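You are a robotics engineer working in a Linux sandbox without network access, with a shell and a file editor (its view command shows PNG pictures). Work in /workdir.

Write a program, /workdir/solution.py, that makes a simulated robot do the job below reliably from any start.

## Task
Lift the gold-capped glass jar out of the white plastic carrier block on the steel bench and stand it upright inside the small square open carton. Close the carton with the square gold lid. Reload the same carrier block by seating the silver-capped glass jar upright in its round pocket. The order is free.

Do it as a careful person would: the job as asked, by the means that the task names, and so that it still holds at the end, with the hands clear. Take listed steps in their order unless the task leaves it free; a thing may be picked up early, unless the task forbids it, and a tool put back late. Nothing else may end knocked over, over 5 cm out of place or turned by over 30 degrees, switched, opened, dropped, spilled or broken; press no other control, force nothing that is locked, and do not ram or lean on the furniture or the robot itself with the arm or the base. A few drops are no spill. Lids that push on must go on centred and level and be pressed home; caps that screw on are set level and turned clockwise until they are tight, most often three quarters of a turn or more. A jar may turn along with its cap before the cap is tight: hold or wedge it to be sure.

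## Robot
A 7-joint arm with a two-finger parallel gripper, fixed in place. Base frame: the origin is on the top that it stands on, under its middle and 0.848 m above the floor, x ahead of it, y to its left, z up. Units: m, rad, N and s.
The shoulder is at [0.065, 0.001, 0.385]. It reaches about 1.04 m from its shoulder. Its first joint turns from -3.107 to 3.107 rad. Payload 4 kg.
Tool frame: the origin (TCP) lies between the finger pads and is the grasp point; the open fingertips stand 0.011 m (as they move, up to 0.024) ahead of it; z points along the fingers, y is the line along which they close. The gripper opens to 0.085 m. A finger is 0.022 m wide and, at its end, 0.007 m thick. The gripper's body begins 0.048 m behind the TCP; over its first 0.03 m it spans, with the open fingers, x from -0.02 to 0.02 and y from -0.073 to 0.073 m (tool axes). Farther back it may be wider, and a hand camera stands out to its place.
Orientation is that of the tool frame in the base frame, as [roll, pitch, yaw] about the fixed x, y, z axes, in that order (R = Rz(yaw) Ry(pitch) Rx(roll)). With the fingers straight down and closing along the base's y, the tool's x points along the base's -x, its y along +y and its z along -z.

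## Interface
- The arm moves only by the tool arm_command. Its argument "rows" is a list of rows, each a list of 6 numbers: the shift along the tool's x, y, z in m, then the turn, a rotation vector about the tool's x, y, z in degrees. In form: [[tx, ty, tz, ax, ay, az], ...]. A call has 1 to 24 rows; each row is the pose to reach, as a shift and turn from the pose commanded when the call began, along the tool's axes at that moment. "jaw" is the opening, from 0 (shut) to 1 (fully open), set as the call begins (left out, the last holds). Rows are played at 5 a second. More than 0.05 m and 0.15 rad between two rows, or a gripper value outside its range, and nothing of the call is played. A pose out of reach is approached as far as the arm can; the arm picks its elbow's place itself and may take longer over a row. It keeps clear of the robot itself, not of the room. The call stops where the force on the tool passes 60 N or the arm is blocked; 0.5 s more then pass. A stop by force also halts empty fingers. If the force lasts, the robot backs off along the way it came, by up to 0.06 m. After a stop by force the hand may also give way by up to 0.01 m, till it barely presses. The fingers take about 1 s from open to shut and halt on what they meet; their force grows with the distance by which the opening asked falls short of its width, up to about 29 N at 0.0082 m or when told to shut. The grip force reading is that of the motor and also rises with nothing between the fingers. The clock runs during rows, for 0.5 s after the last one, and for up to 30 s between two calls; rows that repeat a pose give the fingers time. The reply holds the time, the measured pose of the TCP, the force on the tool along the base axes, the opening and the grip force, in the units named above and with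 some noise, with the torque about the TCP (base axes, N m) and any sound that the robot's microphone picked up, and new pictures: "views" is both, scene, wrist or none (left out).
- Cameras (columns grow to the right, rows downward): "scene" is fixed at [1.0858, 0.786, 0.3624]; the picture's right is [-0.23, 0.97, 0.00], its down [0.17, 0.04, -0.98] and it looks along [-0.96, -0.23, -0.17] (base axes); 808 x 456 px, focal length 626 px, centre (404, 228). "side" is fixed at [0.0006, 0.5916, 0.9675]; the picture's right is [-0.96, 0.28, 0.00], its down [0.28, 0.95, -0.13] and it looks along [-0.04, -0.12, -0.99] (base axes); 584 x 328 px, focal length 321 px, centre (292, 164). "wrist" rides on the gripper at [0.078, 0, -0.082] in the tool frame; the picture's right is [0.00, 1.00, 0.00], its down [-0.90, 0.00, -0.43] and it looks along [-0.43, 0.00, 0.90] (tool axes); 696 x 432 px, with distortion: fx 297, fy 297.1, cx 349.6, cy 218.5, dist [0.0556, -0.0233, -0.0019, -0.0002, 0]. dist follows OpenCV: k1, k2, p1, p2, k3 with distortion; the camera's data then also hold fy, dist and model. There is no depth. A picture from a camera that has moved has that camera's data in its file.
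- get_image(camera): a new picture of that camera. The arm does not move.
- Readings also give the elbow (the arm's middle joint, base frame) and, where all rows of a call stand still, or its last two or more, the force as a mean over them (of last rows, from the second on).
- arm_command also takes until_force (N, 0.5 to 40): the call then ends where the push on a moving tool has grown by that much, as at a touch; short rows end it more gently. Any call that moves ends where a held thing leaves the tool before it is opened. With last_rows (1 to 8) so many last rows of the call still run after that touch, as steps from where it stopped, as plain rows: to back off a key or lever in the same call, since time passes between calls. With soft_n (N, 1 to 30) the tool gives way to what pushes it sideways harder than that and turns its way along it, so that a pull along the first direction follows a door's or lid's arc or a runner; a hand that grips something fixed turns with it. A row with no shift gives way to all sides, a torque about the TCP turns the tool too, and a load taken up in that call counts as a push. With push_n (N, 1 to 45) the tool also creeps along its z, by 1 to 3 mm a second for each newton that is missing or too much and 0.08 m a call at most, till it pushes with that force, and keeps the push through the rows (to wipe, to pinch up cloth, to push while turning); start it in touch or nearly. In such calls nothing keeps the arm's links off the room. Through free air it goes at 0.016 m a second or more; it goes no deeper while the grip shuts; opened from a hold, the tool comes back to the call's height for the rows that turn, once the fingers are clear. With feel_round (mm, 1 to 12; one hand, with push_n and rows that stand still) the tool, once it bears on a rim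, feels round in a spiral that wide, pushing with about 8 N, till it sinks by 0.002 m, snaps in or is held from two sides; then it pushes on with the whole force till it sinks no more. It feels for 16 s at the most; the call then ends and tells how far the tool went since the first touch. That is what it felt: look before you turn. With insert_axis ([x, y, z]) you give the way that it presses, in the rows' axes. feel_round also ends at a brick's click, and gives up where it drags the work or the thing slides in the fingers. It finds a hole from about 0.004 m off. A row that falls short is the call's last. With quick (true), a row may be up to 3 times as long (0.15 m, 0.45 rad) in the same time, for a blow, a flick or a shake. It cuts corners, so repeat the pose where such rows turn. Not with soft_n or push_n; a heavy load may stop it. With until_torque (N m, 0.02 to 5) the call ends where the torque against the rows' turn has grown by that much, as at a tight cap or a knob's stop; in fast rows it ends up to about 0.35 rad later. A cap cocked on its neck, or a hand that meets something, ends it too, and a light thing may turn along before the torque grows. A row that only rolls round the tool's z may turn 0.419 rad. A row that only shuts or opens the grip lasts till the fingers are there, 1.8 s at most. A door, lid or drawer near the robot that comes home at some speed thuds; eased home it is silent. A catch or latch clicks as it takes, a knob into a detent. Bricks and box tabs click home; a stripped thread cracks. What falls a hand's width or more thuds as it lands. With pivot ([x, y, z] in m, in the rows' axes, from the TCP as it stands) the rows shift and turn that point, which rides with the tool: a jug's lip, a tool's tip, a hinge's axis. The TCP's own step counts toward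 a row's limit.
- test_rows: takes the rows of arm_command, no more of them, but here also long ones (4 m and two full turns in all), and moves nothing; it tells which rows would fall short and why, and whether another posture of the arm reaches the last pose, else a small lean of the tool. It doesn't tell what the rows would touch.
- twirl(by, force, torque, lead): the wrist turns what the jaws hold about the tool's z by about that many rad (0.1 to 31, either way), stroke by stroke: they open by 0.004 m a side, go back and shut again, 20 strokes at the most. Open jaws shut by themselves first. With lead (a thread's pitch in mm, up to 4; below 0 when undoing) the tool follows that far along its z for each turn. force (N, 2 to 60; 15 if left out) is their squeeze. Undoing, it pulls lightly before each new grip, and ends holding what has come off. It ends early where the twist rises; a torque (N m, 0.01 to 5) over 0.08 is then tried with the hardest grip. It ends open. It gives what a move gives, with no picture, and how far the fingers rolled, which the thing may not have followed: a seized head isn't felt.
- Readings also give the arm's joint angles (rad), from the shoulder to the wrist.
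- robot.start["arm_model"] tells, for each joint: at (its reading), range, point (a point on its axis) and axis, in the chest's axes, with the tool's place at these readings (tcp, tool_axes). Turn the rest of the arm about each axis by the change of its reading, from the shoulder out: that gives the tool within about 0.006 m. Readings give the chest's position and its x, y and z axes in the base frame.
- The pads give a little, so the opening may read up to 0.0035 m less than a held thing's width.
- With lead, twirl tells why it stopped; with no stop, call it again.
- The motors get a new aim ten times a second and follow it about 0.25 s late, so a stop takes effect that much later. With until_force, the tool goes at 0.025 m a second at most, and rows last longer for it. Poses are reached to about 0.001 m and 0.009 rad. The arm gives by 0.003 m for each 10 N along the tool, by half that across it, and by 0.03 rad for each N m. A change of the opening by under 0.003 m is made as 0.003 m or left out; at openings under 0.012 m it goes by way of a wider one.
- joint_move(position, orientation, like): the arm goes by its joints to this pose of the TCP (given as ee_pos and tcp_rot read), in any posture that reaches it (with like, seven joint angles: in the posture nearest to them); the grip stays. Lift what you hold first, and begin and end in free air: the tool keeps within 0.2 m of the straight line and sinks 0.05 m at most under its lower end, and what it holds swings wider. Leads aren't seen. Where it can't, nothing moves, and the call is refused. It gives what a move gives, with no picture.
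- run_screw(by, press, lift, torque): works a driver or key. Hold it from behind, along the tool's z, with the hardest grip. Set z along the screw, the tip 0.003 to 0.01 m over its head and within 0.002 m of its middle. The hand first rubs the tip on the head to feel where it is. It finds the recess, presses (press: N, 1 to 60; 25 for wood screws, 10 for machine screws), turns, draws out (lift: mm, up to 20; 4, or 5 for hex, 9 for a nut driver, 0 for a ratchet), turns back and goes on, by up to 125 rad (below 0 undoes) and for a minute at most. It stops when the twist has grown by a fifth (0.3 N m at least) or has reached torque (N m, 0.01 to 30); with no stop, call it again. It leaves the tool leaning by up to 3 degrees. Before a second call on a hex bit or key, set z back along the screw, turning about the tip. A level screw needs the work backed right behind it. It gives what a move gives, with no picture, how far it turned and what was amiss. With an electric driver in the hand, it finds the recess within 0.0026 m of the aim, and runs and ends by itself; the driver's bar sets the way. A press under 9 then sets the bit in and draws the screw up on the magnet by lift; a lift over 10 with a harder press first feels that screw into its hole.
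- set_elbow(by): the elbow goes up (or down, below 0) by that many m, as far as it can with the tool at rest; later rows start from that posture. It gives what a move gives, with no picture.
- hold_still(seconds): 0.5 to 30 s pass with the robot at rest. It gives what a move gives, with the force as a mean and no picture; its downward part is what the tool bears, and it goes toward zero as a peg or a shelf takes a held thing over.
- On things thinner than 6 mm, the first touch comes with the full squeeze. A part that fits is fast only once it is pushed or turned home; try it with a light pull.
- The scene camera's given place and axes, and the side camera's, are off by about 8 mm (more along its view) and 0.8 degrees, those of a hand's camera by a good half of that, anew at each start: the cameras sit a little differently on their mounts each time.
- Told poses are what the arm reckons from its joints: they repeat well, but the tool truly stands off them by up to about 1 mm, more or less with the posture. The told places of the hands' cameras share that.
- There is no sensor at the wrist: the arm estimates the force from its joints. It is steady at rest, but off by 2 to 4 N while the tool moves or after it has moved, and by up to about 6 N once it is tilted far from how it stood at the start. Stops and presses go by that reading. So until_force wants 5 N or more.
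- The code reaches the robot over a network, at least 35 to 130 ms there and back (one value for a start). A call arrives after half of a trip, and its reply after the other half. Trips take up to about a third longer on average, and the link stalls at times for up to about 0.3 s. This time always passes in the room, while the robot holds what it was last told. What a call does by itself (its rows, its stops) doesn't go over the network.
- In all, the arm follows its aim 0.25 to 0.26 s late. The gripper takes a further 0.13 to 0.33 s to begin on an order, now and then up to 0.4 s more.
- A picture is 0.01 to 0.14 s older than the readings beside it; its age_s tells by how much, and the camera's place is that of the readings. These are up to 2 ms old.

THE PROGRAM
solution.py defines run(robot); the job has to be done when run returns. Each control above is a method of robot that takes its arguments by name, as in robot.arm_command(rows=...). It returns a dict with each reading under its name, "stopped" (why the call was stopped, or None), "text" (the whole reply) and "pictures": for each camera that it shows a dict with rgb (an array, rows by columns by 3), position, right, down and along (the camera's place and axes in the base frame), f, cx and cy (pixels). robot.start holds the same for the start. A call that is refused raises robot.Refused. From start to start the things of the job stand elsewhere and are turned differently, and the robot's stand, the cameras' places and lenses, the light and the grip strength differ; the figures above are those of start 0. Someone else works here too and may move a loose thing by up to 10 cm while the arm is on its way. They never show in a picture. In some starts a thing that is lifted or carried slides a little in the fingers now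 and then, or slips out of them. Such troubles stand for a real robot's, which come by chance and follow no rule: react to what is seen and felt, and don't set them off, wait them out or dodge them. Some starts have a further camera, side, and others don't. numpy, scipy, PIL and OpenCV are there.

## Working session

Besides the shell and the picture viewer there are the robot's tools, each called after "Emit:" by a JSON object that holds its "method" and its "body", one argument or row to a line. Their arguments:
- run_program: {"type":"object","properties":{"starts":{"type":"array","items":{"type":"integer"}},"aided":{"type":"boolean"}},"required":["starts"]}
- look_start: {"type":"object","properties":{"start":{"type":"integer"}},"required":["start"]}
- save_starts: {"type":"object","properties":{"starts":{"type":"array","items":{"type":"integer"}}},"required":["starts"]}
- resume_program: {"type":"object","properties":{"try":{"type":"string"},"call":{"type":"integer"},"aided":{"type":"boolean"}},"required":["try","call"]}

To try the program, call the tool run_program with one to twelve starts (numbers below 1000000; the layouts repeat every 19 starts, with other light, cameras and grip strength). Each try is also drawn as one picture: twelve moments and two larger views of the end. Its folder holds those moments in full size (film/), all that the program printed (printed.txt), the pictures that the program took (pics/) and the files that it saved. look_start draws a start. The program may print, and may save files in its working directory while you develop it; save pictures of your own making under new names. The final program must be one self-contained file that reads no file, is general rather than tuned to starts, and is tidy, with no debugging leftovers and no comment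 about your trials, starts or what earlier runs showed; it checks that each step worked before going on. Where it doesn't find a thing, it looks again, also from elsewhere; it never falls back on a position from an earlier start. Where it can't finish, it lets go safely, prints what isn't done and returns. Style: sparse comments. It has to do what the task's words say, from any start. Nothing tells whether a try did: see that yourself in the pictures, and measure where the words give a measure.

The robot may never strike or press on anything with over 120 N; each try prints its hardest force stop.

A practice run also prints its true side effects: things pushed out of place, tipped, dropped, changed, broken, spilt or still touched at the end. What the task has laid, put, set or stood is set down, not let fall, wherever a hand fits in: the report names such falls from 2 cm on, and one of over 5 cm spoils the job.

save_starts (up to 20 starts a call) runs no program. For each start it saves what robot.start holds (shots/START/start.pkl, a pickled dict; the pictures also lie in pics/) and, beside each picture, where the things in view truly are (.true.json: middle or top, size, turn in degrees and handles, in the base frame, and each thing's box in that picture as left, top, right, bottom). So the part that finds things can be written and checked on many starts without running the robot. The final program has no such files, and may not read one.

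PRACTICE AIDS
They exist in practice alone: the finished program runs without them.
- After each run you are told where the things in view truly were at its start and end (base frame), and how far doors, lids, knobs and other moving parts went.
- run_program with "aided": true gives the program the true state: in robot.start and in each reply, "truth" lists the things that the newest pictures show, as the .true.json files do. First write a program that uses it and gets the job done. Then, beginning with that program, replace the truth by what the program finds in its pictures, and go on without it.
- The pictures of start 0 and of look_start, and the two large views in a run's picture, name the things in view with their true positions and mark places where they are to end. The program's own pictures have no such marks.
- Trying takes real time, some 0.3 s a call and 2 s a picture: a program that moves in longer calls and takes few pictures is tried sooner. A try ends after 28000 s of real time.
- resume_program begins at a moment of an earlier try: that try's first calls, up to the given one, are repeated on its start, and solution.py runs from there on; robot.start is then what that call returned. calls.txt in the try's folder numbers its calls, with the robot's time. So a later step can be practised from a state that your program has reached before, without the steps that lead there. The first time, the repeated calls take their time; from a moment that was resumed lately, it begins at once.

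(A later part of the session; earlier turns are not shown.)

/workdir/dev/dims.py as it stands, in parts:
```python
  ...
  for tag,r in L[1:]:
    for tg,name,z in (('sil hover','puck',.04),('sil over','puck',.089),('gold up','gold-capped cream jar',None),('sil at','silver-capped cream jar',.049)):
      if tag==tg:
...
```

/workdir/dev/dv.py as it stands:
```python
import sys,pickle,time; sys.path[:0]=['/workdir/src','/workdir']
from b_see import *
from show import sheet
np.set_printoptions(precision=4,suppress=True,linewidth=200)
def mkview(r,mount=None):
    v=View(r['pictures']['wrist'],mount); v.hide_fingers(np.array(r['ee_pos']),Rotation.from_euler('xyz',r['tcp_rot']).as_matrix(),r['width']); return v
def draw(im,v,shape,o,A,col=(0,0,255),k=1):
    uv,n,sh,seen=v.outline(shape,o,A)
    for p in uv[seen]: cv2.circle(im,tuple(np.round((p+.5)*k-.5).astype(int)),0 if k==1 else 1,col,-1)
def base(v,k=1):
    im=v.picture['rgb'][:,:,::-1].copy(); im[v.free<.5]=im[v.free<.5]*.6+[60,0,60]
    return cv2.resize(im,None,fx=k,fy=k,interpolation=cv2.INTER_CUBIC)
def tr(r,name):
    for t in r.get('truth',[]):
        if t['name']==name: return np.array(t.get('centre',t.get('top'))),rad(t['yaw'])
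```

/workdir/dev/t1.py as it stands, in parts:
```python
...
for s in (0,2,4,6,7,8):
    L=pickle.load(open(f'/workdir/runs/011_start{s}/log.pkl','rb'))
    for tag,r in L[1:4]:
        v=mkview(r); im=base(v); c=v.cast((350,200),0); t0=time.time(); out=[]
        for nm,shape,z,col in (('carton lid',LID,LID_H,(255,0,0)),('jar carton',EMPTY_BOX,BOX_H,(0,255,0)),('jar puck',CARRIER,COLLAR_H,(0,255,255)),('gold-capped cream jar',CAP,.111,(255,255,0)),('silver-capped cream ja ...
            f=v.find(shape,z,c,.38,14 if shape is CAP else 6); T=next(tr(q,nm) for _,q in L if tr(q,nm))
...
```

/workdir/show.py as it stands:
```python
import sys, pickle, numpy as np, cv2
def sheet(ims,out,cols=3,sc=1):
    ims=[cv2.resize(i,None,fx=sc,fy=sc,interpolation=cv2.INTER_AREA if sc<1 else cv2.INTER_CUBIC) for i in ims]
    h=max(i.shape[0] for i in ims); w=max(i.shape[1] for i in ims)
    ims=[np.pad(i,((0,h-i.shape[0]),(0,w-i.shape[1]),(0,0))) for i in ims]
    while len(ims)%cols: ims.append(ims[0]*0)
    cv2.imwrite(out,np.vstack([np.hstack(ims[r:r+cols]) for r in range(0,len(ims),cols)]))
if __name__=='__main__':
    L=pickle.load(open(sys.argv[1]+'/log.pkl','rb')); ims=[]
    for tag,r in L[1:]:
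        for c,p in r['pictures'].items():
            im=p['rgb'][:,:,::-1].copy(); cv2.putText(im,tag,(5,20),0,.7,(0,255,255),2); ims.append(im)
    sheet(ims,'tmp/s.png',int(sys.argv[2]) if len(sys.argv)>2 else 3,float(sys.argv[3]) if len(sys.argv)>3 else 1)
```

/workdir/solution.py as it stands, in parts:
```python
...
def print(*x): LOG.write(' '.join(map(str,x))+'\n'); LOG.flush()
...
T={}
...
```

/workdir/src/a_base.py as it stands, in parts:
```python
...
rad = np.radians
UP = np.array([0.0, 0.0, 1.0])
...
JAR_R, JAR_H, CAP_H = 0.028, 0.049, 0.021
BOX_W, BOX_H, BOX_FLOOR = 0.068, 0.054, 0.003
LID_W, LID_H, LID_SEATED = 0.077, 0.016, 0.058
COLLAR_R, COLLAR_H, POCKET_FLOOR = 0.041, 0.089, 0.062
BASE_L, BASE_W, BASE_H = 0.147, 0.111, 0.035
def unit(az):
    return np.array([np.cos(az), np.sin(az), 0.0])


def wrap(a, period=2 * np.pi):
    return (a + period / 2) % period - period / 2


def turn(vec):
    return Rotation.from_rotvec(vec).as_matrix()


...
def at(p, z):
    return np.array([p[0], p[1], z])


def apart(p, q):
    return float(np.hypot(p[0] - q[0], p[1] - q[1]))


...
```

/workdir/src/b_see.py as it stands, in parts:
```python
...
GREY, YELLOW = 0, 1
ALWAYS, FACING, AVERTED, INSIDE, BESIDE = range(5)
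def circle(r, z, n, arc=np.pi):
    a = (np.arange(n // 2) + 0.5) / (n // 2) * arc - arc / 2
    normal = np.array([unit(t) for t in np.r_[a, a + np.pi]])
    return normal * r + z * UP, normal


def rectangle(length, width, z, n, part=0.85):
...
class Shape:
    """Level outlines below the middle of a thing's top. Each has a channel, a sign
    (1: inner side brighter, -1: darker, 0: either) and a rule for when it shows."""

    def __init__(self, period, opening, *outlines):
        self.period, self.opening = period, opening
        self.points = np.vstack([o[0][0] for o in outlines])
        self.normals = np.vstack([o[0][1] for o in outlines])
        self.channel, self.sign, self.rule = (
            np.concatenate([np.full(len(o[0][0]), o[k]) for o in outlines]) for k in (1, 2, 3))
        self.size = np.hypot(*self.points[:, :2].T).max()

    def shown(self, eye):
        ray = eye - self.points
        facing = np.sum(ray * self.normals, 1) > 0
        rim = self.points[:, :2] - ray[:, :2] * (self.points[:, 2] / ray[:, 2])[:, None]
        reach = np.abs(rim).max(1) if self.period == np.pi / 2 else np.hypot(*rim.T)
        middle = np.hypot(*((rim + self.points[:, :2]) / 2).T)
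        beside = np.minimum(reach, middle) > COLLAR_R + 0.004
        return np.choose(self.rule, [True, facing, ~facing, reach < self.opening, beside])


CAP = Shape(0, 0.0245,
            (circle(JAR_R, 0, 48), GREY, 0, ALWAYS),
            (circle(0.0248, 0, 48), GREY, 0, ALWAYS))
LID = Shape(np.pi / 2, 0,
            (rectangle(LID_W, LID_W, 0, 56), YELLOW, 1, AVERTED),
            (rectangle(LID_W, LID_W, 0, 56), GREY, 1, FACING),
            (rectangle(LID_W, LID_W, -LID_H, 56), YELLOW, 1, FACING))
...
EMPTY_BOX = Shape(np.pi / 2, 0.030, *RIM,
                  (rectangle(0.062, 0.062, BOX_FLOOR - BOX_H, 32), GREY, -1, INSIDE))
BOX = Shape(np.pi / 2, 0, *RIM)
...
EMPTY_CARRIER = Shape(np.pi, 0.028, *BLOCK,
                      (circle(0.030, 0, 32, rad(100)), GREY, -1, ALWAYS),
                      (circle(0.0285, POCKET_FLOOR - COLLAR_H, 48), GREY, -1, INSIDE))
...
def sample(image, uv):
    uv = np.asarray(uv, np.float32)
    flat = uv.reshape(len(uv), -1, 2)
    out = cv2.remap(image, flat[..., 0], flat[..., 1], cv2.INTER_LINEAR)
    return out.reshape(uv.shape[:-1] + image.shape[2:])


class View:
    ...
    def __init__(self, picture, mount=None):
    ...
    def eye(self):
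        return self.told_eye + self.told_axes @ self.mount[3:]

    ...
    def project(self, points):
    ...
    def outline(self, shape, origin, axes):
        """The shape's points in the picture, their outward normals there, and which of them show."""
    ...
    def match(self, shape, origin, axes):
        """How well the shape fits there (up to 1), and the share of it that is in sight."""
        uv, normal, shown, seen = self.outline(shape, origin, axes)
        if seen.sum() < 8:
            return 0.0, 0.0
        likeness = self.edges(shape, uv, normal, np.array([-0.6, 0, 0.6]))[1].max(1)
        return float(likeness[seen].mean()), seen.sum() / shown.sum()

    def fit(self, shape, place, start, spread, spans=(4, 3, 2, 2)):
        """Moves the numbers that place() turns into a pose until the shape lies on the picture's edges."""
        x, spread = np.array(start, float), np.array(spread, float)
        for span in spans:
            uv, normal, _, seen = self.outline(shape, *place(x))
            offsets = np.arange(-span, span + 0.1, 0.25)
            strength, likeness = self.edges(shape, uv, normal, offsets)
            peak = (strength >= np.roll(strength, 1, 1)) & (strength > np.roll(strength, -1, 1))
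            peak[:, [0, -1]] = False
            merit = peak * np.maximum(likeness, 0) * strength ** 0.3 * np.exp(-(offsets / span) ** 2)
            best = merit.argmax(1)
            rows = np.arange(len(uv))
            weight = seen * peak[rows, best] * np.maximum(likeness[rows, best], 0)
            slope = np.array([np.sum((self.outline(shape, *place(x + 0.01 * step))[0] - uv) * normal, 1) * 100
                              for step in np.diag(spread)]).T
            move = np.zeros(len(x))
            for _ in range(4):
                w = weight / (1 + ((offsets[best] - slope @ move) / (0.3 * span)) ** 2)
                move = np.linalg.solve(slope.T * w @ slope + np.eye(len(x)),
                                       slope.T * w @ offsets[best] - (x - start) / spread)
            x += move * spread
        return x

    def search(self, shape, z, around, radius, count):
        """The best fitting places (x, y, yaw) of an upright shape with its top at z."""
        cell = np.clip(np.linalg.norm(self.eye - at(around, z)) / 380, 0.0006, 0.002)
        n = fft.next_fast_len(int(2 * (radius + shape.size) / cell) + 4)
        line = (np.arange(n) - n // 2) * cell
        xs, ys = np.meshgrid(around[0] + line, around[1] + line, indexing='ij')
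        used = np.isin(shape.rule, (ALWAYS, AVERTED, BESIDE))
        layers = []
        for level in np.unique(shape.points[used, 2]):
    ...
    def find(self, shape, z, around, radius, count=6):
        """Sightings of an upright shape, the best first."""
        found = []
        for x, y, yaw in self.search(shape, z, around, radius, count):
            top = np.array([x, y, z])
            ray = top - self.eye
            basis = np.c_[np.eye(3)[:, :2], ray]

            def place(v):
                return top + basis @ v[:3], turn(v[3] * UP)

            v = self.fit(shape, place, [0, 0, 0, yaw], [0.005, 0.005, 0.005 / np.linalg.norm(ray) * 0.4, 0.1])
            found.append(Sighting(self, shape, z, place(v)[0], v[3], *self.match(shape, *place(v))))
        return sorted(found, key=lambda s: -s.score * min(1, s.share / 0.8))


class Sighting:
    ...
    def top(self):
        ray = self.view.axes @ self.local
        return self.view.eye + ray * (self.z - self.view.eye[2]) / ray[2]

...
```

View /workdir/tmp/s.png

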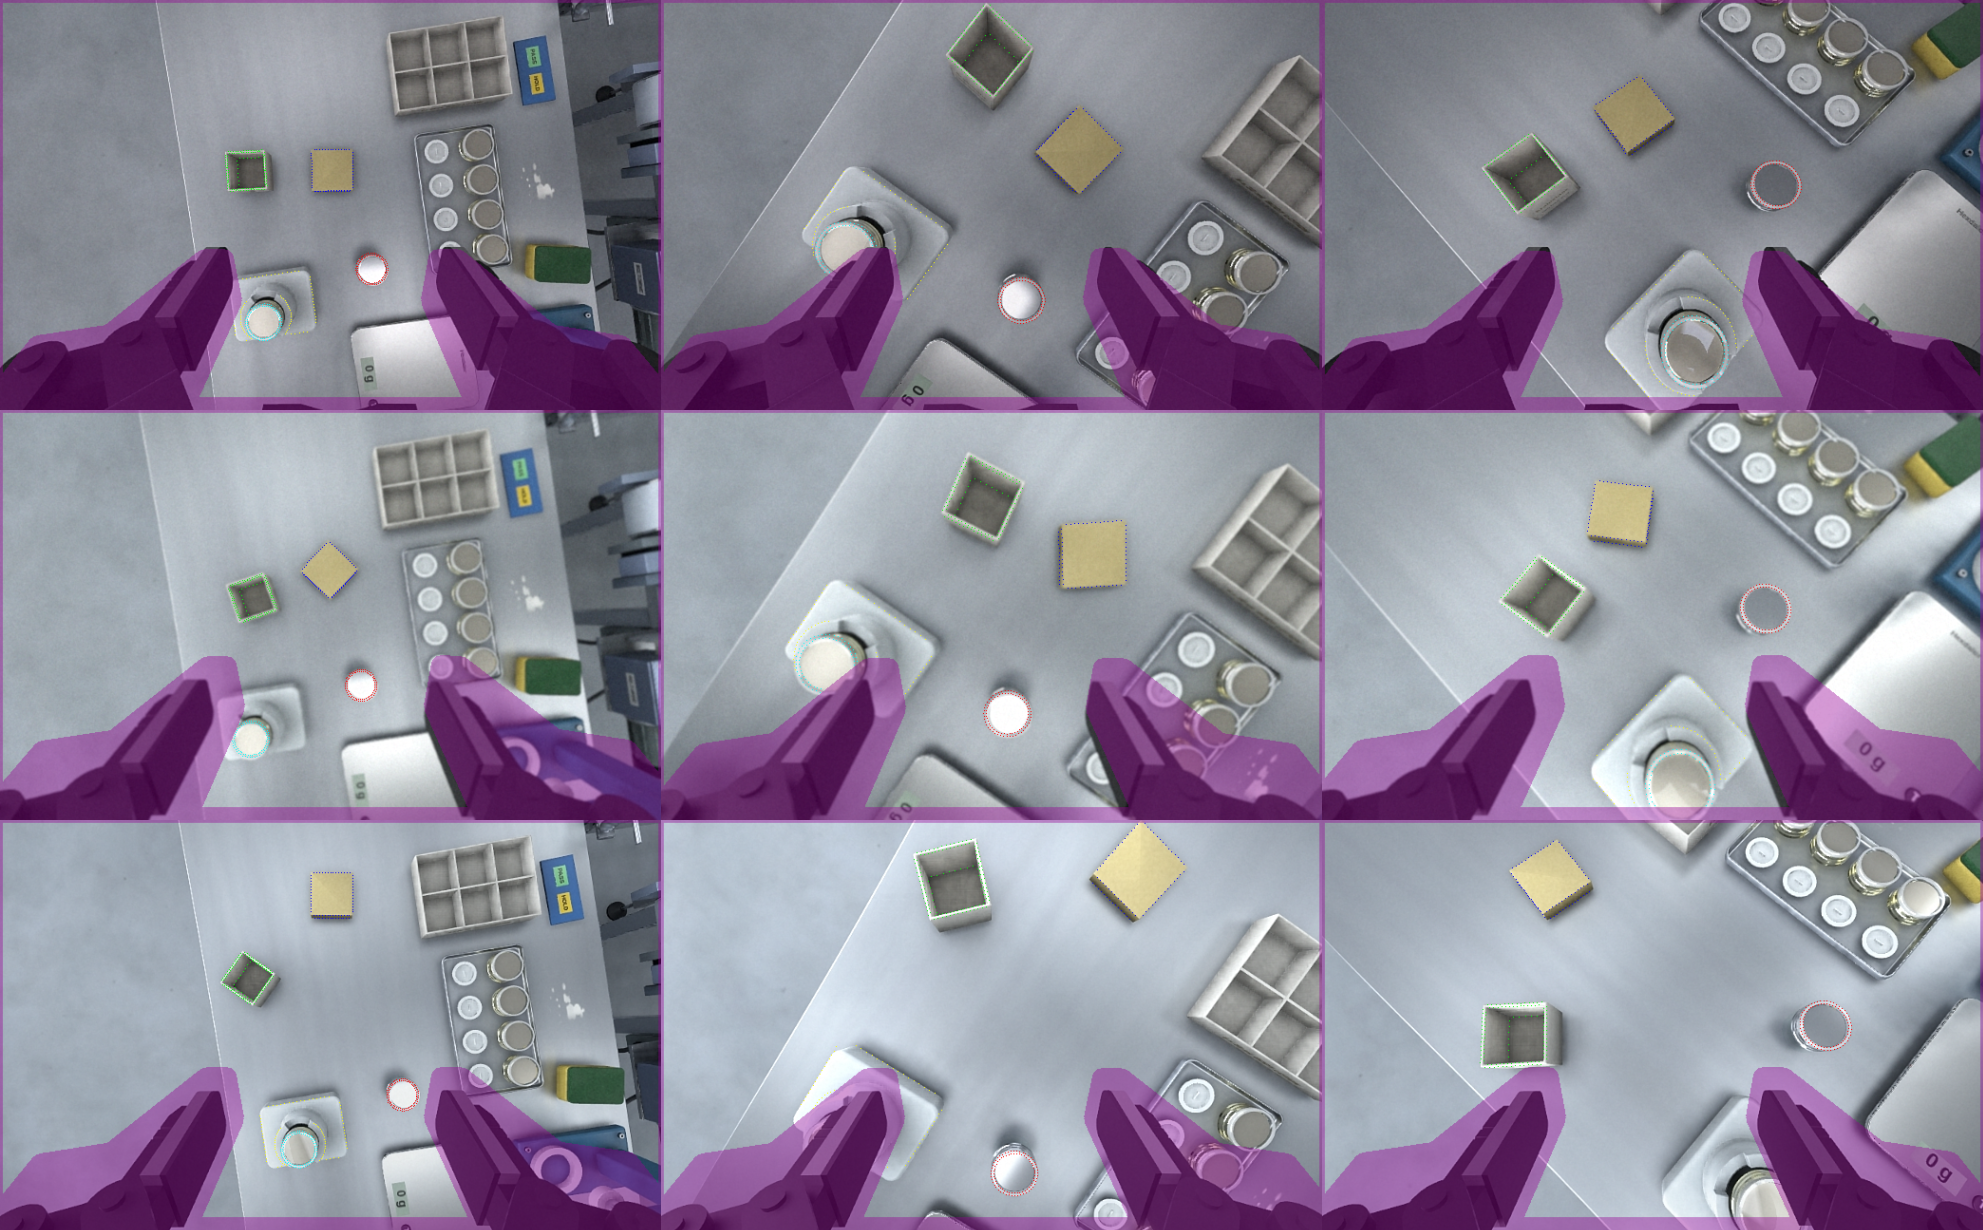

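```bash
cd /workdir && cat >> src/b_see.py <<'E'


def calibrate(mount, groups):
    """Sets the mount so that the sightings within each group, of one thing at one place, agree."""
    groups = [g for g in groups if g]

    def errors(x):
        axes, out = turn(x[:3]), [x[:3] / 0.008, x[3:6] / 0.004]
        for k, group in enumerate(groups):
            for s in group:
                local = ((at(x[6 + 2 * k:], s.z) - s.view.told_eye) @ s.view.told_axes - x[3:6]) @ axes
                reach = np.linalg.norm(s.local)
                ray = s.local / reach
                out.append(np.cross(local, ray) / (0.0005 + 0.0015 * reach))
                out.append([(local @ ray - reach) / (0.0007 + 0.06 * reach ** 2)])
        return np.concatenate(out)

    start = np.concatenate([mount] + [g[-1].top[:2] for g in groups])
    mount[:] = least_squares(errors, start, loss='soft_l1', f_scale=1.5, x_scale=0.001).x[:6]
E
cat > dev/t2.py <<'E'
from dv import *
import collections
res=collections.defaultdict(list); allv={}
for s in (0,2,4,6,7,8):
    L=pickle.load(open(f'/workdir/runs/011_start{s}/log.pkl','rb')); m=np.zeros(6); G=collections.defaultdict(list); T={}
    for _,q in L[::-1]:
        for t in q.get('truth',[]): T[t['name']]=tr(q,t['name'])
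    for tag,r in L[1:]:
        if tag=='lost' or tag=='lid up': break
        v=mkview(r,m)
        for t in r['truth']: T[t['name']]=tr(r,t['name'])
        for nm,shape,z in (('carton lid',LID,LID_H),('jar carton',EMPTY_BOX,BOX_H),('jar puck',EMPTY_CARRIER,COLLAR_H),('gold-capped cream jar',CAP,.111),('silver-capped cream jar',CAP,JAR_H)):
            c=T[nm][0]; g=T['gold-capped cream jar'][0]; sv=T['silver-capped cream jar'][0]
            if nm.startswith('gold') and (abs(c[2]-.083)>.002 or tag=='gold at'): continue
            if nm.startswith('sil') and (c[2]>.023 or tag=='sil at'): continue
            if nm=='jar carton' and apart(g,c)<.03: 
                if g[2]>.03: continue
                shape=BOX
            if nm=='jar puck' and min(apart(g,c),apart(sv,c))<.03: continue
            if tag[-2:]=='up' or 'ove' in tag and 'hover' not in tag and not (tag in('gold over','sil over') and nm==('jar carton' if 'gold' in tag else 'jar puck')) or tag[-2:]=='in': continue
            f=v.find(shape,z,c,.015,2)
            if f and f[0].score>.7 and f[0].share>.85:
                f[0].tag=tag; f[0].true=T[nm]; G[nm,tuple(c[:2])].append(f[0])
    calibrate(m,list(G.values())); print(s,'mount',m*1e3); allv[s]=(m,G)
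    for (nm,_),g in G.items():
        for x in g:
            res[nm].append([np.linalg.norm(x.local),*((x.top-x.true[0])[:2]*1e3),(x.height-x.z)*1e3,np.degrees(wrap(x.yaw-x.true[1],np.pi/2)),x.score])
pickle.dump({s:m for s,(m,G) in allv.items()},open('/workdir/tmp/mounts.pkl','wb'))
np.set_printoptions(precision=2)
for nm,a in res.items():
    a=np.array(a)
    for lo,hi in((0,.17),(.17,.3),(.3,1)):
        b=a[(a[:,0]>lo)&(a[:,0]<=hi)]
        if len(b): print(nm[:12],lo,len(b),'mean',b.mean(0),'sd',b.std(0),'max',np.abs(b[:,1:3]).max(),'minscore',b[:,5].min().round(2))
E
cd dev && time python3 t2.py
```

```text
Traceback (most recent call last):
  File "/workdir/dev/t2.py", line 7, in <module>
    for t in q.get('truth',[]): T[t['name']]=tr(q,t['name'])
                                             ~~^^^^^^^^^^^^^
  File "/workdir/dev/dv.py", line 15, in tr
    if t['name']==name: return np.array(t.get('centre',t.get('top'))),rad(t['yaw'])
                                                                          ~^^^^^^^
KeyError: 'yaw'

real	0m0.662s
user	0m0.688s
sys	0m0.069s
```

```bash
cd /workdir/dev && sed -i "s/rad(t\['yaw'\])/rad(t.get('yaw',0))/" dv.py && time python3 t2.py
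```

```text
0 mount [ 1.2298  9.6774 -1.5484 -1.9507  7.9707  0.7219]
2 mount [ 9.6522  7.9032 -7.4909  3.9184 -0.7549  2.3098]
4 mount [ 1.4198  2.0266  0.9671  1.1531 -2.1457  2.9577]
6 mount [ -2.1152   2.8526 -12.6769  -1.3952   2.4899   0.335 ]
7 mount [-6.8865  3.54   -6.1163  2.3397  1.3494 -1.2909]
8 mount [-0.4172  3.7215 -6.2868  5.7901  4.878  -5.3235]
carton lid 0 3 mean [ 0.14 -0.22 -0.3   0.02  0.36  0.96] sd [0.01 0.38 0.3  0.86 0.21 0.03] max 0.6176176685060986 minscore 0.92
carton lid 0.17 7 mean [ 0.24  0.39 -0.32  0.73  0.2   0.98] sd [0.03 1.38 0.52 0.8  0.33 0.01] max 2.862907219501415 minscore 0.97
carton lid 0.3 18 mean [ 0.46  0.25 -0.42  0.19  0.06  0.98] sd [0.07 0.73 0.59 1.67 0.45 0.01] max 1.681385573698957 minscore 0.96
jar carton 0 2 mean [ 0.16 -0.71 -0.86  0.47 -0.11  0.91] sd [0.   0.34 0.44 1.17 0.42 0.01] max 1.3024841129543052 minscore 0.9
jar carton 0.17 8 mean [ 0.2  -0.25 -0.33 -0.85  0.11  0.94] sd [0.04 0.6  0.55 1.44 0.36 0.03] max 1.3533806649408398 minscore 0.89
jar carton 0.3 16 mean [ 0.4  -0.27 -0.73 -0.41  0.23  0.93] sd [0.08 0.78 0.81 1.28 0.46 0.03] max 2.4274676865280176 minscore 0.87
gold-capped  0 6 mean [0.14 0.34 0.25 0.3  0.37 0.89] sd [0.   1.35 1.24 2.37 0.25 0.05] max 2.2394432041931145 minscore 0.81
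gold-capped  0.17 9 mean [ 0.22  0.68  0.08 -0.    0.33  0.91] sd [0.03 1.48 1.28 3.47 0.24 0.03] max 3.6883168168949028 minscore 0.86
gold-capped  0.3 4 mean [ 0.49  0.57  0.37 -2.39  0.22  0.86] sd [0.01 0.81 1.09 3.01 0.19 0.04] max 1.8591471173020624 minscore 0.79
silver-cappe 0 6 mean [ 0.14 -0.29  0.11  1.28  0.4   0.88] sd [0.   0.78 1.13 2.47 0.24 0.07] max 2.236996321852147 minscore 0.77
silver-cappe 0.17 11 mean [ 0.22 -0.41 -0.18 -0.4   0.41  0.9 ] sd [0.05 1.69 0.96 2.75 0.26 0.06] max 5.119487913764403 minscore 0.8
silver-cappe 0.3 24 mean [ 0.39 -0.61  0.01 -0.95  0.37  0.93] sd [0.08 1.24 1.25 2.73 0.25 0.04] max 3.9288854817552954 minscore 0.85
jar puck 0 3 mean [ 0.15  0.2  -0.34  0.43 -0.09  0.87] sd [0.   0.66 0.45 0.36 0.28 0.03] max 0.960749566384464 minscore 0.83
real	0m13.143s
user	0m12.175s
sys	0m1.109s
```

```bash
cd /workdir/dev && cat > t3.py <<'E'
from dv import *
M=pickle.load(open('/workdir/tmp/mounts.pkl','rb')); rows=[]
for s in (0,2,4,6,7,8):
    L=pickle.load(open(f'/workdir/runs/011_start{s}/log.pkl','rb'))
    for tag,r in L[1:]:
        if tag=='lost' or tag=='lid up': break
        v=None
        for nm in ('gold-capped cream jar','silver-capped cream jar'):
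            t=tr(r,nm)
            if not t: continue
            c=t[0]+.028*UP; v=v or mkview(r,M[s])
            if v.match(CAP,c,np.eye(3))[1]<.7 or np.linalg.norm(c-v.eye)>.36: continue
            f=v.find(CAP,c[2],c+[.004,-.003,0],.015,3)
            if not f: print(s,tag,nm,'none'); continue
            rows.append((np.linalg.norm(f[0].top-c)+abs(f[0].height-c[2])/3,s,tag,nm,v,f[0],c))
rows.sort(key=lambda x:-x[0]); ims=[]
E=np.array([[*(x[5].top-x[6])[:2],x[5].height-x[6][2]] for x in rows])*1e3; print(len(rows),E.mean(0),E.std(0),np.abs(E).max(0), min(x[5].score for x in rows))
for e,s,tag,nm,v,f,c in rows[:10]:
    print(s,tag,nm[:4],(f.top-c)*1e3,round((f.height-c[2])*1e3,1),round(f.score,2))
    u=v.project(c[None])[0]; h=int(297*.04/np.linalg.norm(c-v.eye)); k=380/(2*h)
    A=np.float32([[k,0,190-k*u[0]],[0,k,190-k*u[1]]]); im=cv2.warpAffine(v.picture['rgb'][:,:,::-1].copy(),A,(380,380),flags=cv2.INTER_CUBIC)
    uv,n,sh,seen=v.outline(f.shape,v.eye+v.axes@f.local,np.eye(3))
    for p in uv[seen]: cv2.circle(im,tuple(np.round((p-u)*k+190).astype(int)),1,(0,0,255),-1)
    ims.append(im)
sheet(ims,'/workdir/tmp/s.png',5,1)
E
python3 t3.py
```

```text
72 [-0.0923 -0.2855 -1.8824] [1.5044 1.0988 1.4698] [6.1502 3.8901 4.9288] 0.8508032864198846
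7 gold over silv [-6.1502  1.7544  0.    ] -0.9 0.88
7 gold near silv [-6.0218  0.32   -0.    ] -0.8 0.86
7 sil after silv [ 0.7907  3.8901 -0.    ] -1.4 0.88
8 gold hover gold [ 2.6149 -1.8422 -0.    ] -1.6 0.91
2 gold up silv [ 2.8222 -0.7696  0.    ] -1.5 0.91
8 survey3 gold [ 1.3216  2.9116 -0.    ] 0.6 0.89
2 gold hover silv [ 2.6012 -0.2328 -0.    ] -1.8 0.96
6 gold near silv [1.9456 0.3533 0.    ] -3.2 0.93
0 gold near gold [1.5967 1.97   0.    ] -1.4 0.92
2 survey2 silv [-2.5022 -1.407  -0.    ] 0.2 0.86
```

View /workdir/tmp/s.png

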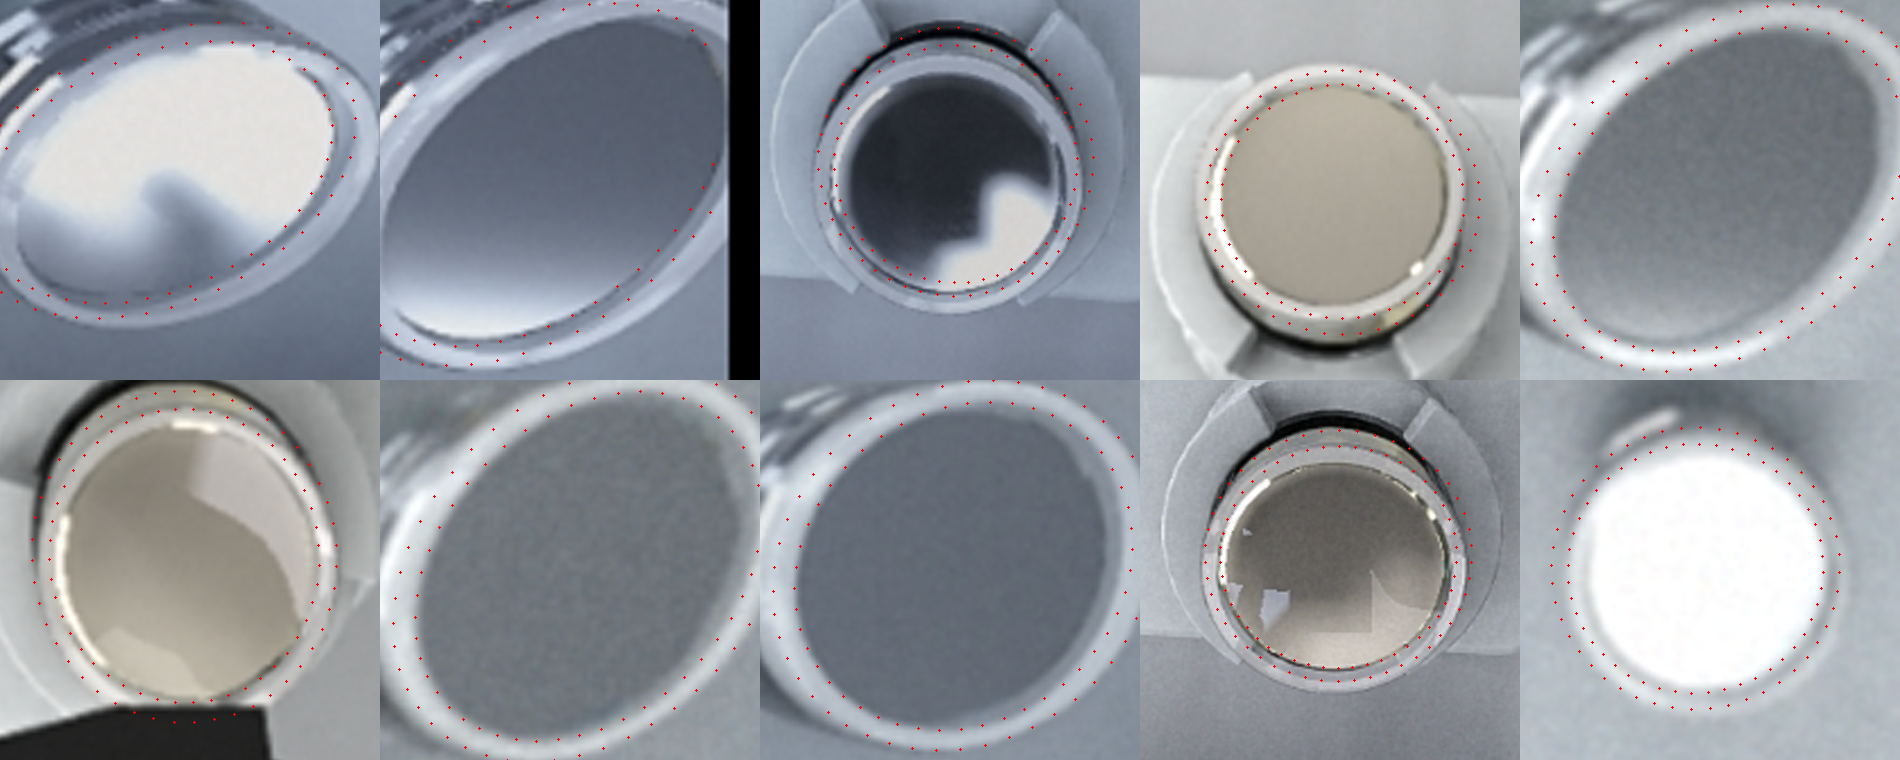

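```bash
cd /workdir/dev && cat > t4.py <<'E'
from dv import *
from scipy.optimize import minimize
M=pickle.load(open('/workdir/tmp/mounts.pkl','rb')); prof=[]
rr=np.arange(.021,.032,.0002); zz=np.arange(-.024,.002,.0005); A=0;B=0;C=0;D=0;n=0
for s in (0,2,4,6,7,8):
    L=pickle.load(open(f'/workdir/runs/011_start{s}/log.pkl','rb'))
    for tag,r in L[1:]:
        if tag.split()[-1] not in('at','near','up','over') or tag[:3]=='lid': continue
        nm={'gol':'gold-capped cream jar','sil':'silver-capped cream jar'}[tag[:3]]; t=tr(r,nm)
        if not t: continue
        c=t[0]+.028*UP; v=mkview(r,M[s]); ray=(c-v.eye)/np.linalg.norm(c-v.eye)
        ring=np.vstack([circle(q,0,48)[0] for q in(.0252,.0262,.0272)])
        def cost(x):
            g=sample(v.grey,v.project(c+x*1e-3+ring)); return np.abs(g-np.median(g)).mean()
        o=min((minimize(cost,x0,method='Nelder-Mead',options=dict(xatol=.05,initial_simplex=np.r_[[x0],x0+np.eye(3)])) for x0 in np.array([[0,0,0],[1,1,0],[-1,-1,0],[1,-1,0.]])),key=lambda o:o.fun)
        c=c+o.x*1e-3; a=np.arctan2(*(v.eye-c)[1::-1]); ang=np.degrees(np.arccos(-ray[2]))
        def pr(P): return np.abs(np.gradient(sample(v.grey,v.project(c+P)),axis=1)).mean(0)
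        u=np.array([unit(a+q) for q in np.linspace(-.6,.6,15)]); w=np.array([unit(a+q) for q in np.r_[np.linspace(1.35,1.8,6),-np.linspace(1.35,1.8,6)]])
        if tag[-2:]in('at','ar'): A=A+pr(w[:,None]*rr[:,None])
        if ang>28: B=B+pr(u[:,None]*.0278+zz[:,None]*UP); C=C+pr(-u[:,None]*.0246+zz[:,None]*UP); D=D+pr(u[:,None]*rr[:,None]); n+=1
        prof.append([*o.x,o.fun,ang])
np.set_printoptions(precision=1)
prof=np.array(prof); print(prof.mean(0),prof.std(0),np.abs(prof).max(0))
def show(x,y): print(' '.join('%.1f:%d'%(a*1e3,b/y.max()*20) for a,b in zip(x,y)))
show(rr,A); show(zz,B); show(zz[30:],C[30:]); show(rr,D)
E
python3 t4.py
```

```text
[-0.2 -1.  -0.4  5.5 33.3] [0.7 0.7 1.  0.7 7.3] [ 1.7  2.7  2.   7.4 43.1]
21.0:2 21.2:2 21.4:3 21.6:3 21.8:4 22.0:5 22.2:7 22.4:8 22.6:9 22.8:10 23.0:11 23.2:11 23.4:11 23.6:10 23.8:10 24.0:11 24.2:14 24.4:18 24.6:20 24.8:19 25.0:16 25.2:10 25.4:6 25.6:3 25.8:2 26.0:1 26.2:1 26.4:2 26.6:2 26.8:3 27.0:6 27.2:10 27.4:16 27.6:19 27.8:19 28.0:13 28.2:7 28.4:4 28.6:3 28.8:2 29.0:1 29.2:1 29.4:1 29.6:1 29.8:1 30.0:1 30.2:1 30.4:1 30.6:1 30.8:1 31.0:1 31.2:1 31.4:1 31.6:1 31.8:1
-24.0:4 -23.5:5 -23.0:7 -22.5:10 -22.0:13 -21.5:17 -21.0:20 -20.5:19 -20.0:15 -19.5:10 -19.0:8 -18.5:8 -18.0:10 -17.5:10 -17.0:9 -16.5:6 -16.0:3 -15.5:3 -15.0:4 -14.5:7 -14.0:8 -13.5:7 -13.0:5 -12.5:4 -12.0:5 -11.5:7 -11.0:9 -10.5:8 -10.0:6 -9.5:5 -9.0:5 -8.5:7 -8.0:9 -7.5:9 -7.0:8 -6.5:6 -6.0:6 -5.5:7 -5.0:9 -4.5:10 -4.0:9 -3.5:7 -3.0:5 -2.5:5 -2.0:5 -1.5:6 -1.0:7 -0.5:9 0.0:12 0.5:14 1.0:16 1.5:15
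-9.0:1 -8.5:1 -8.0:1 -7.5:1 -7.0:1 -6.5:1 -6.0:2 -5.5:4 -5.0:7 -4.5:8 -4.0:6 -3.5:6 -3.0:4 -2.5:2 -2.0:5 -1.5:10 -1.0:12 -0.5:13 0.0:17 0.5:20 1.0:12 1.5:7
21.0:3 21.2:4 21.4:4 21.6:5 21.8:7 22.0:9 22.2:11 22.4:14 22.6:16 22.8:18 23.0:19 23.2:20 23.4:19 23.6:19 23.8:18 24.0:17 24.2:16 24.4:15 24.6:13 24.8:10 25.0:7 25.2:5 25.4:3 25.6:2 25.8:2 26.0:2 26.2:3 26.4:4 26.6:5 26.8:8 27.0:11 27.2:13 27.4:15 27.6:13 27.8:11 28.0:9 28.2:7 28.4:6 28.6:6 28.8:6 29.0:6 29.2:7 29.4:7 29.6:8 29.8:9 30.0:9 30.2:9 30.4:8 30.6:8 30.8:8 31.0:9 31.2:10 31.4:10 31.6:11 31.8:11
```

```bash
cd /workdir && python3 - <<'E'
s=open('src/b_see.py').read()
s=s.replace('''    def __init__(self, period, opening, *outlines):
        self.period, self.opening = period, opening
''','''    def __init__(self, period, opening, *outlines, band=None):
        self.period, self.opening, self.band = period, opening, band
''')
s=s.replace('''    (1: inner side brighter, -1: darker, 0: either) and a rule for when it shows."""''','''    (1: inner side brighter, -1: darker, 0: either) and a rule for when it shows.
    band holds points that are all lit alike."""''')
s=s.replace('''CAP = Shape(0, 0.0245,
            (circle(JAR_R, 0, 48), GREY, 0, ALWAYS),
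            (circle(0.0248, 0, 48), GREY, 0, ALWAYS))
''','''CAP = Shape(0, 0,
            (circle(0.0277, 0, 48), GREY, 0, ALWAYS),
            (circle(0.0246, 0, 48), GREY, 0, ALWAYS),
            band=np.vstack([circle(r, 0, 48)[0] for r in (0.0255, 0.0268)]))
''')
s=s.replace('''        return float(likeness[seen].mean()), seen.sum() / shown.sum()
''','''        score = float(likeness[seen].mean())
        if shape.band is not None:
            uv = self.project(origin + shape.band @ axes.T)
            grey = sample(self.grey, uv)[sample(self.free, uv) > 0.99]
            score -= 0.02 * np.abs(grey - np.median(grey)).mean() - 0.08 if len(grey) else 0
        return score, seen.sum() / shown.sum()
''')
s=s.replace('''    def search(self''','''    def settle(self, shape, place, starts, spread):
        """The best fit that can be reached from any of the starts."""
        def merit(x):
            return self.match(shape, *place(x))[0]

        starts = sorted(starts, key=merit, reverse=True)[:3]
        spans = (4, 3, 2, 2) if shape.band is None else (2, 2, 1.5)
        return max((self.fit(shape, place, x, spread, spans) for x in starts), key=merit)

    def search(self''')
s=s.replace('''    def fit(self, shape, place, start, spread, spans=(4, 3, 2, 2)):''','''    def fit(self, shape, place, start, spread, spans):''')
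s=s.replace('''            v = self.fit(shape, place, [0, 0, 0, yaw], [0.005, 0.005, 0.005 / np.linalg.norm(ray) * 0.4, 0.1])
''','''            steps = [0] if shape.band is None else np.arange(-4, 5) * 0.0012
            starts = [(dx, dy, 0, yaw) for dx in steps for dy in steps]
            v = self.settle(shape, place, starts, [0.005, 0.005, 0.002 / np.linalg.norm(ray), 0.1])
''')
open('src/b_see.py','w').write(s)
E
cd dev; python3 t2.py; python3 t3.py
```

```text
0 mount [ 1.0668  8.6476 -1.8516 -1.9415  7.5972  0.9004]
2 mount [11.2371  8.3868 -7.1754  3.6539 -0.5209  3.2225]
4 mount [ 2.2088  1.574   1.203   1.3384 -1.9437  3.3506]
6 mount [ -0.2981   2.6632 -12.2449  -1.3285   2.9146   0.8645]
7 mount [-7.6056  3.8332 -4.0931  1.8086  0.7573 -1.7602]
8 mount [-0.9829  1.4906 -4.623   7.2218  4.5802 -5.5879]
carton lid 0 3 mean [0.14 0.03 0.1  0.03 0.32 0.96] sd [0.01 0.86 0.41 0.63 0.18 0.03] max 1.2157530713862164 minscore 0.92
carton lid 0.17 7 mean [ 0.24  0.43 -0.15  0.53  0.17  0.98] sd [0.03 1.12 0.51 0.62 0.3  0.01] max 2.2178555555842916 minscore 0.97
carton lid 0.3 18 mean [ 0.46  0.32 -0.27  0.06  0.02  0.98] sd [0.07 0.68 0.57 1.74 0.42 0.01] max 1.5790215407990027 minscore 0.96
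jar carton 0 2 mean [ 0.16 -0.99 -0.69  0.17 -0.16  0.91] sd [0.   0.47 0.03 0.68 0.38 0.01] max 1.464317141827827 minscore 0.9
jar carton 0.17 8 mean [ 0.2  -0.1  -0.09 -0.9   0.07  0.94] sd [0.04 0.71 0.55 1.69 0.37 0.03] max 1.6085450171054658 minscore 0.89
jar carton 0.3 16 mean [ 0.4  -0.29 -0.56 -0.56  0.19  0.93] sd [0.08 0.9  0.72 1.66 0.44 0.03] max 2.433018251090116 minscore 0.87
gold-capped  0 6 mean [ 0.14 -0.02 -0.39 -0.19  0.34  0.85] sd [0.   0.82 0.77 3.05 0.26 0.07] max 1.585277005254293 minscore 0.75
gold-capped  0.17 8 mean [ 0.21  0.01 -0.49 -1.28  0.3   0.92] sd [0.03 0.78 0.32 1.56 0.24 0.06] max 1.2566869356971377 minscore 0.82
gold-capped  0.3 4 mean [ 0.49 -0.33 -0.54 -2.98  0.2   0.82] sd [0.01 0.52 0.29 3.04 0.16 0.04] max 0.8524526287828418 minscore 0.77
silver-cappe 0 5 mean [ 0.14 -0.52 -0.8  -1.07  0.38  0.88] sd [0.   0.7  0.81 0.85 0.26 0.08] max 2.286487947300242 minscore 0.73
silver-cappe 0.17 10 mean [ 0.22 -0.04 -0.32 -1.28  0.38  0.94] sd [0.05 0.94 0.49 1.68 0.27 0.05] max 1.7427013186738782 minscore 0.83
silver-cappe 0.3 24 mean [ 0.39 -0.6  -0.5  -0.46  0.3   0.92] sd [0.08 1.1  0.68 2.79 0.25 0.06] max 2.4987762930800406 minscore 0.81
jar puck 0 3 mean [ 0.15  0.01 -0.28  0.28 -0.14  0.87] sd [0.   0.87 0.16 0.38 0.26 0.03] max 1.0933467698326995 minscore 0.83
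76 [-0.1076 -0.3358 -1.1085] [1.0723 0.7169 0.9584] [3.4583 2.8498 3.3987] 0.6445201
7 gold over silv [-3.4583  1.6116  0.    ] 0.8 0.74
8 survey3 gold [ 1.78    2.8498 -0.    ] -0.8 0.64
2 survey2 silv [-2.9749 -0.9938 -0.    ] 0.7 0.8
2 gold near silv [ 2.2521 -1.1722  0.    ] -0.4 0.83
2 gold up silv [ 2.0447 -0.9207  0.    ] -0.6 0.88
2 gold hover silv [ 2.1016 -0.4396 -0.    ] -0.8 0.98
2 sil at silv [-1.0187 -1.7982  0.    ] 0.5 0.92
6 gold near silv [1.5133 0.1688 0.    ] -2.0 0.94
4 gold up silv [-0.3887 -1.501  -0.    ] -1.9 0.97
4 gold near silv [-0.5762 -1.3812  0.    ] -1.6 0.96
```

```bash
cd /workdir && sed -i 's/circle(0.0277, 0, 48)/circle(0.0276, 0, 48)/; s/circle(0.0246, 0, 48)/circle(0.0245, 0, 48)/; s/for r in (0.0255, 0.0268)/for r in (0.0254, 0.0267)/' src/b_see.py && cd dev && cat > t5.py <<'E'
from dv import *
M=pickle.load(open('/workdir/tmp/mounts.pkl','rb'))
zz=np.arange(-.004,.055,.0015); rr=np.arange(.025,.046,.0005); acc={}
for s in (0,2,4,6,7,8):
    L=pickle.load(open(f'/workdir/runs/011_start{s}/log.pkl','rb'))
    for tag,r in L[1:]:
        if not tr(r,'jar puck'): continue
        c,yaw=tr(r,'jar puck'); c[2]=0; v=mkview(r,M[s]); A=turn((yaw+np.pi/2)*UP)
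        if np.linalg.norm(c-v.eye)>.42: continue
        P,N=rectangle(BASE_L,BASE_W,0,64,.6); P=c+P@A.T; N=N@A.T; e=v.eye-P; sl=np.sum(e*N,1)/e[:,2]
        def add(k,Q):
            if not len(Q): return
            uv=v.project(Q); ok=(sample(v.free,uv)>.99).all(1)
            if ok.any(): acc.setdefault(k,[]).append(np.gradient(sample(v.grey,uv),axis=1)[ok])
        add('facing',P[sl>.2][:,None]+zz[:,None]*UP); add('averted',P[sl<-.3][:,None]+zz[:,None]*UP)
        if tag=='sil over':
            N=circle(1,0,40,rad(90))[1]@A.T; add('collar',c+.089*UP+N[:,None]*rr[:,None]); N=circle(1,0,40)[1]; add('floor',c+.062*UP+N[:,None]*rr[:,None])
for k,a in acc.items():
    a=np.vstack(a); x=zz if k in('facing','averted') else rr; print(k,len(a),' '.join('%.1f:%.1f'%(p*1e3,q) for p,q in zip(x,np.median(a,0))))
E
python3 t5.py
```

```text
Traceback (most recent call last):
  File "/workdir/dev/t5.py", line 8, in <module>
    c,yaw=tr(r,'jar puck'); c[2]=0; v=mkview(r,M[s]); A=turn((yaw+np.pi/2)*UP)
                                      ~~~~~~^^^^^^^^
  File "/workdir/dev/dv.py", line 6, in mkview
    v=View(r['pictures']['wrist'],mount); v.hide_fingers(np.array(r['ee_pos']),Rotation.from_euler('xyz',r['tcp_rot']).as_matrix(),r['width']); return v
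           ~~~~~~~~~~~~~^^^^^^^^^
KeyError: 'wrist'
```

```bash
cd /workdir/dev && sed -i "s/if not tr(r,'jar puck'): continue/if not tr(r,'jar puck') or 'wrist' not in r['pictures']: continue/" t5.py && python3 t5.py
```

```text
facing 526 -4.0:-1.2 -2.5:-1.2 -1.0:-1.3 0.5:-1.0 2.0:-0.4 3.5:0.5 5.0:2.2 6.5:2.3 8.0:2.0 9.5:1.8 11.0:1.6 12.5:1.3 14.0:1.2 15.5:1.1 17.0:0.9 18.5:0.8 20.0:0.8 21.5:0.7 23.0:0.7 24.5:0.7 26.0:0.7 27.5:0.7 29.0:0.8 30.5:0.8 32.0:0.9 33.5:1.2 35.0:1.7 36.5:2.9 38.0:4.5 39.5:5.2 41.0:4.7 42.5:3.9 44.0:2.8 45.5:2.0 47.0:0.8 48.5:0.1 50.0:-0.2 51.5:-0.4 53.0:-0.5 54.5:-0.5
averted 1410 -4.0:0.1 -2.5:0.1 -1.0:0.2 0.5:0.2 2.0:0.2 3.5:0.2 5.0:0.2 6.5:0.2 8.0:0.2 9.5:0.2 11.0:0.2 12.5:0.2 14.0:0.2 15.5:0.2 17.0:0.2 18.5:0.2 20.0:0.2 21.5:0.3 23.0:0.3 24.5:0.3 26.0:0.4 27.5:0.3 29.0:0.2 30.5:-0.1 32.0:-0.6 33.5:-1.4 35.0:-2.3 36.5:-2.0 38.0:-0.8 39.5:-0.1 41.0:0.1 42.5:0.3 44.0:0.4 45.5:0.4 47.0:0.4 48.5:0.3 50.0:0.3 51.5:0.2 53.0:0.1 54.5:0.1
collar 160 25.0:4.4 25.5:4.7 26.0:4.7 26.5:4.6 27.0:4.3 27.5:3.6 28.0:3.8 28.5:3.6 29.0:4.2 29.5:3.7 30.0:2.5 30.5:0.4 31.0:0.1 31.5:-0.0 32.0:-0.0 32.5:-0.0 33.0:0.0 33.5:-0.0 34.0:-0.0 34.5:-0.0 35.0:0.0 35.5:0.1 36.0:0.0 36.5:0.0 37.0:0.0 37.5:0.1 38.0:0.1 38.5:0.1 39.0:0.1 39.5:-0.4 40.0:-2.2 40.5:-2.6 41.0:-1.8 41.5:-0.5 42.0:0.2 42.5:0.5 43.0:0.7 43.5:0.7 44.0:0.7 44.5:0.7 45.0:0.6 45.5:0.6
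floor 160 25.0:-3.2 25.5:-3.3 26.0:-3.3 26.5:-3.4 27.0:-2.9 27.5:-0.9 28.0:5.6 28.5:6.9 29.0:7.9 29.5:6.4 30.0:5.1 30.5:4.3 31.0:3.8 31.5:3.5 32.0:3.1 32.5:2.4 33.0:2.1 33.5:1.7 34.0:1.4 34.5:1.0 35.0:0.8 35.5:0.6 36.0:0.4 36.5:0.3 37.0:0.3 37.5:0.3 38.0:0.2 38.5:0.1 39.0:0.1 39.5:0.1 40.0:0.0 40.5:0.0 41.0:0.0 41.5:-0.0 42.0:-0.1 42.5:-0.1 43.0:-0.0 43.5:0.0 44.0:0.1 44.5:0.0 45.0:0.0 45.5:0.1
```

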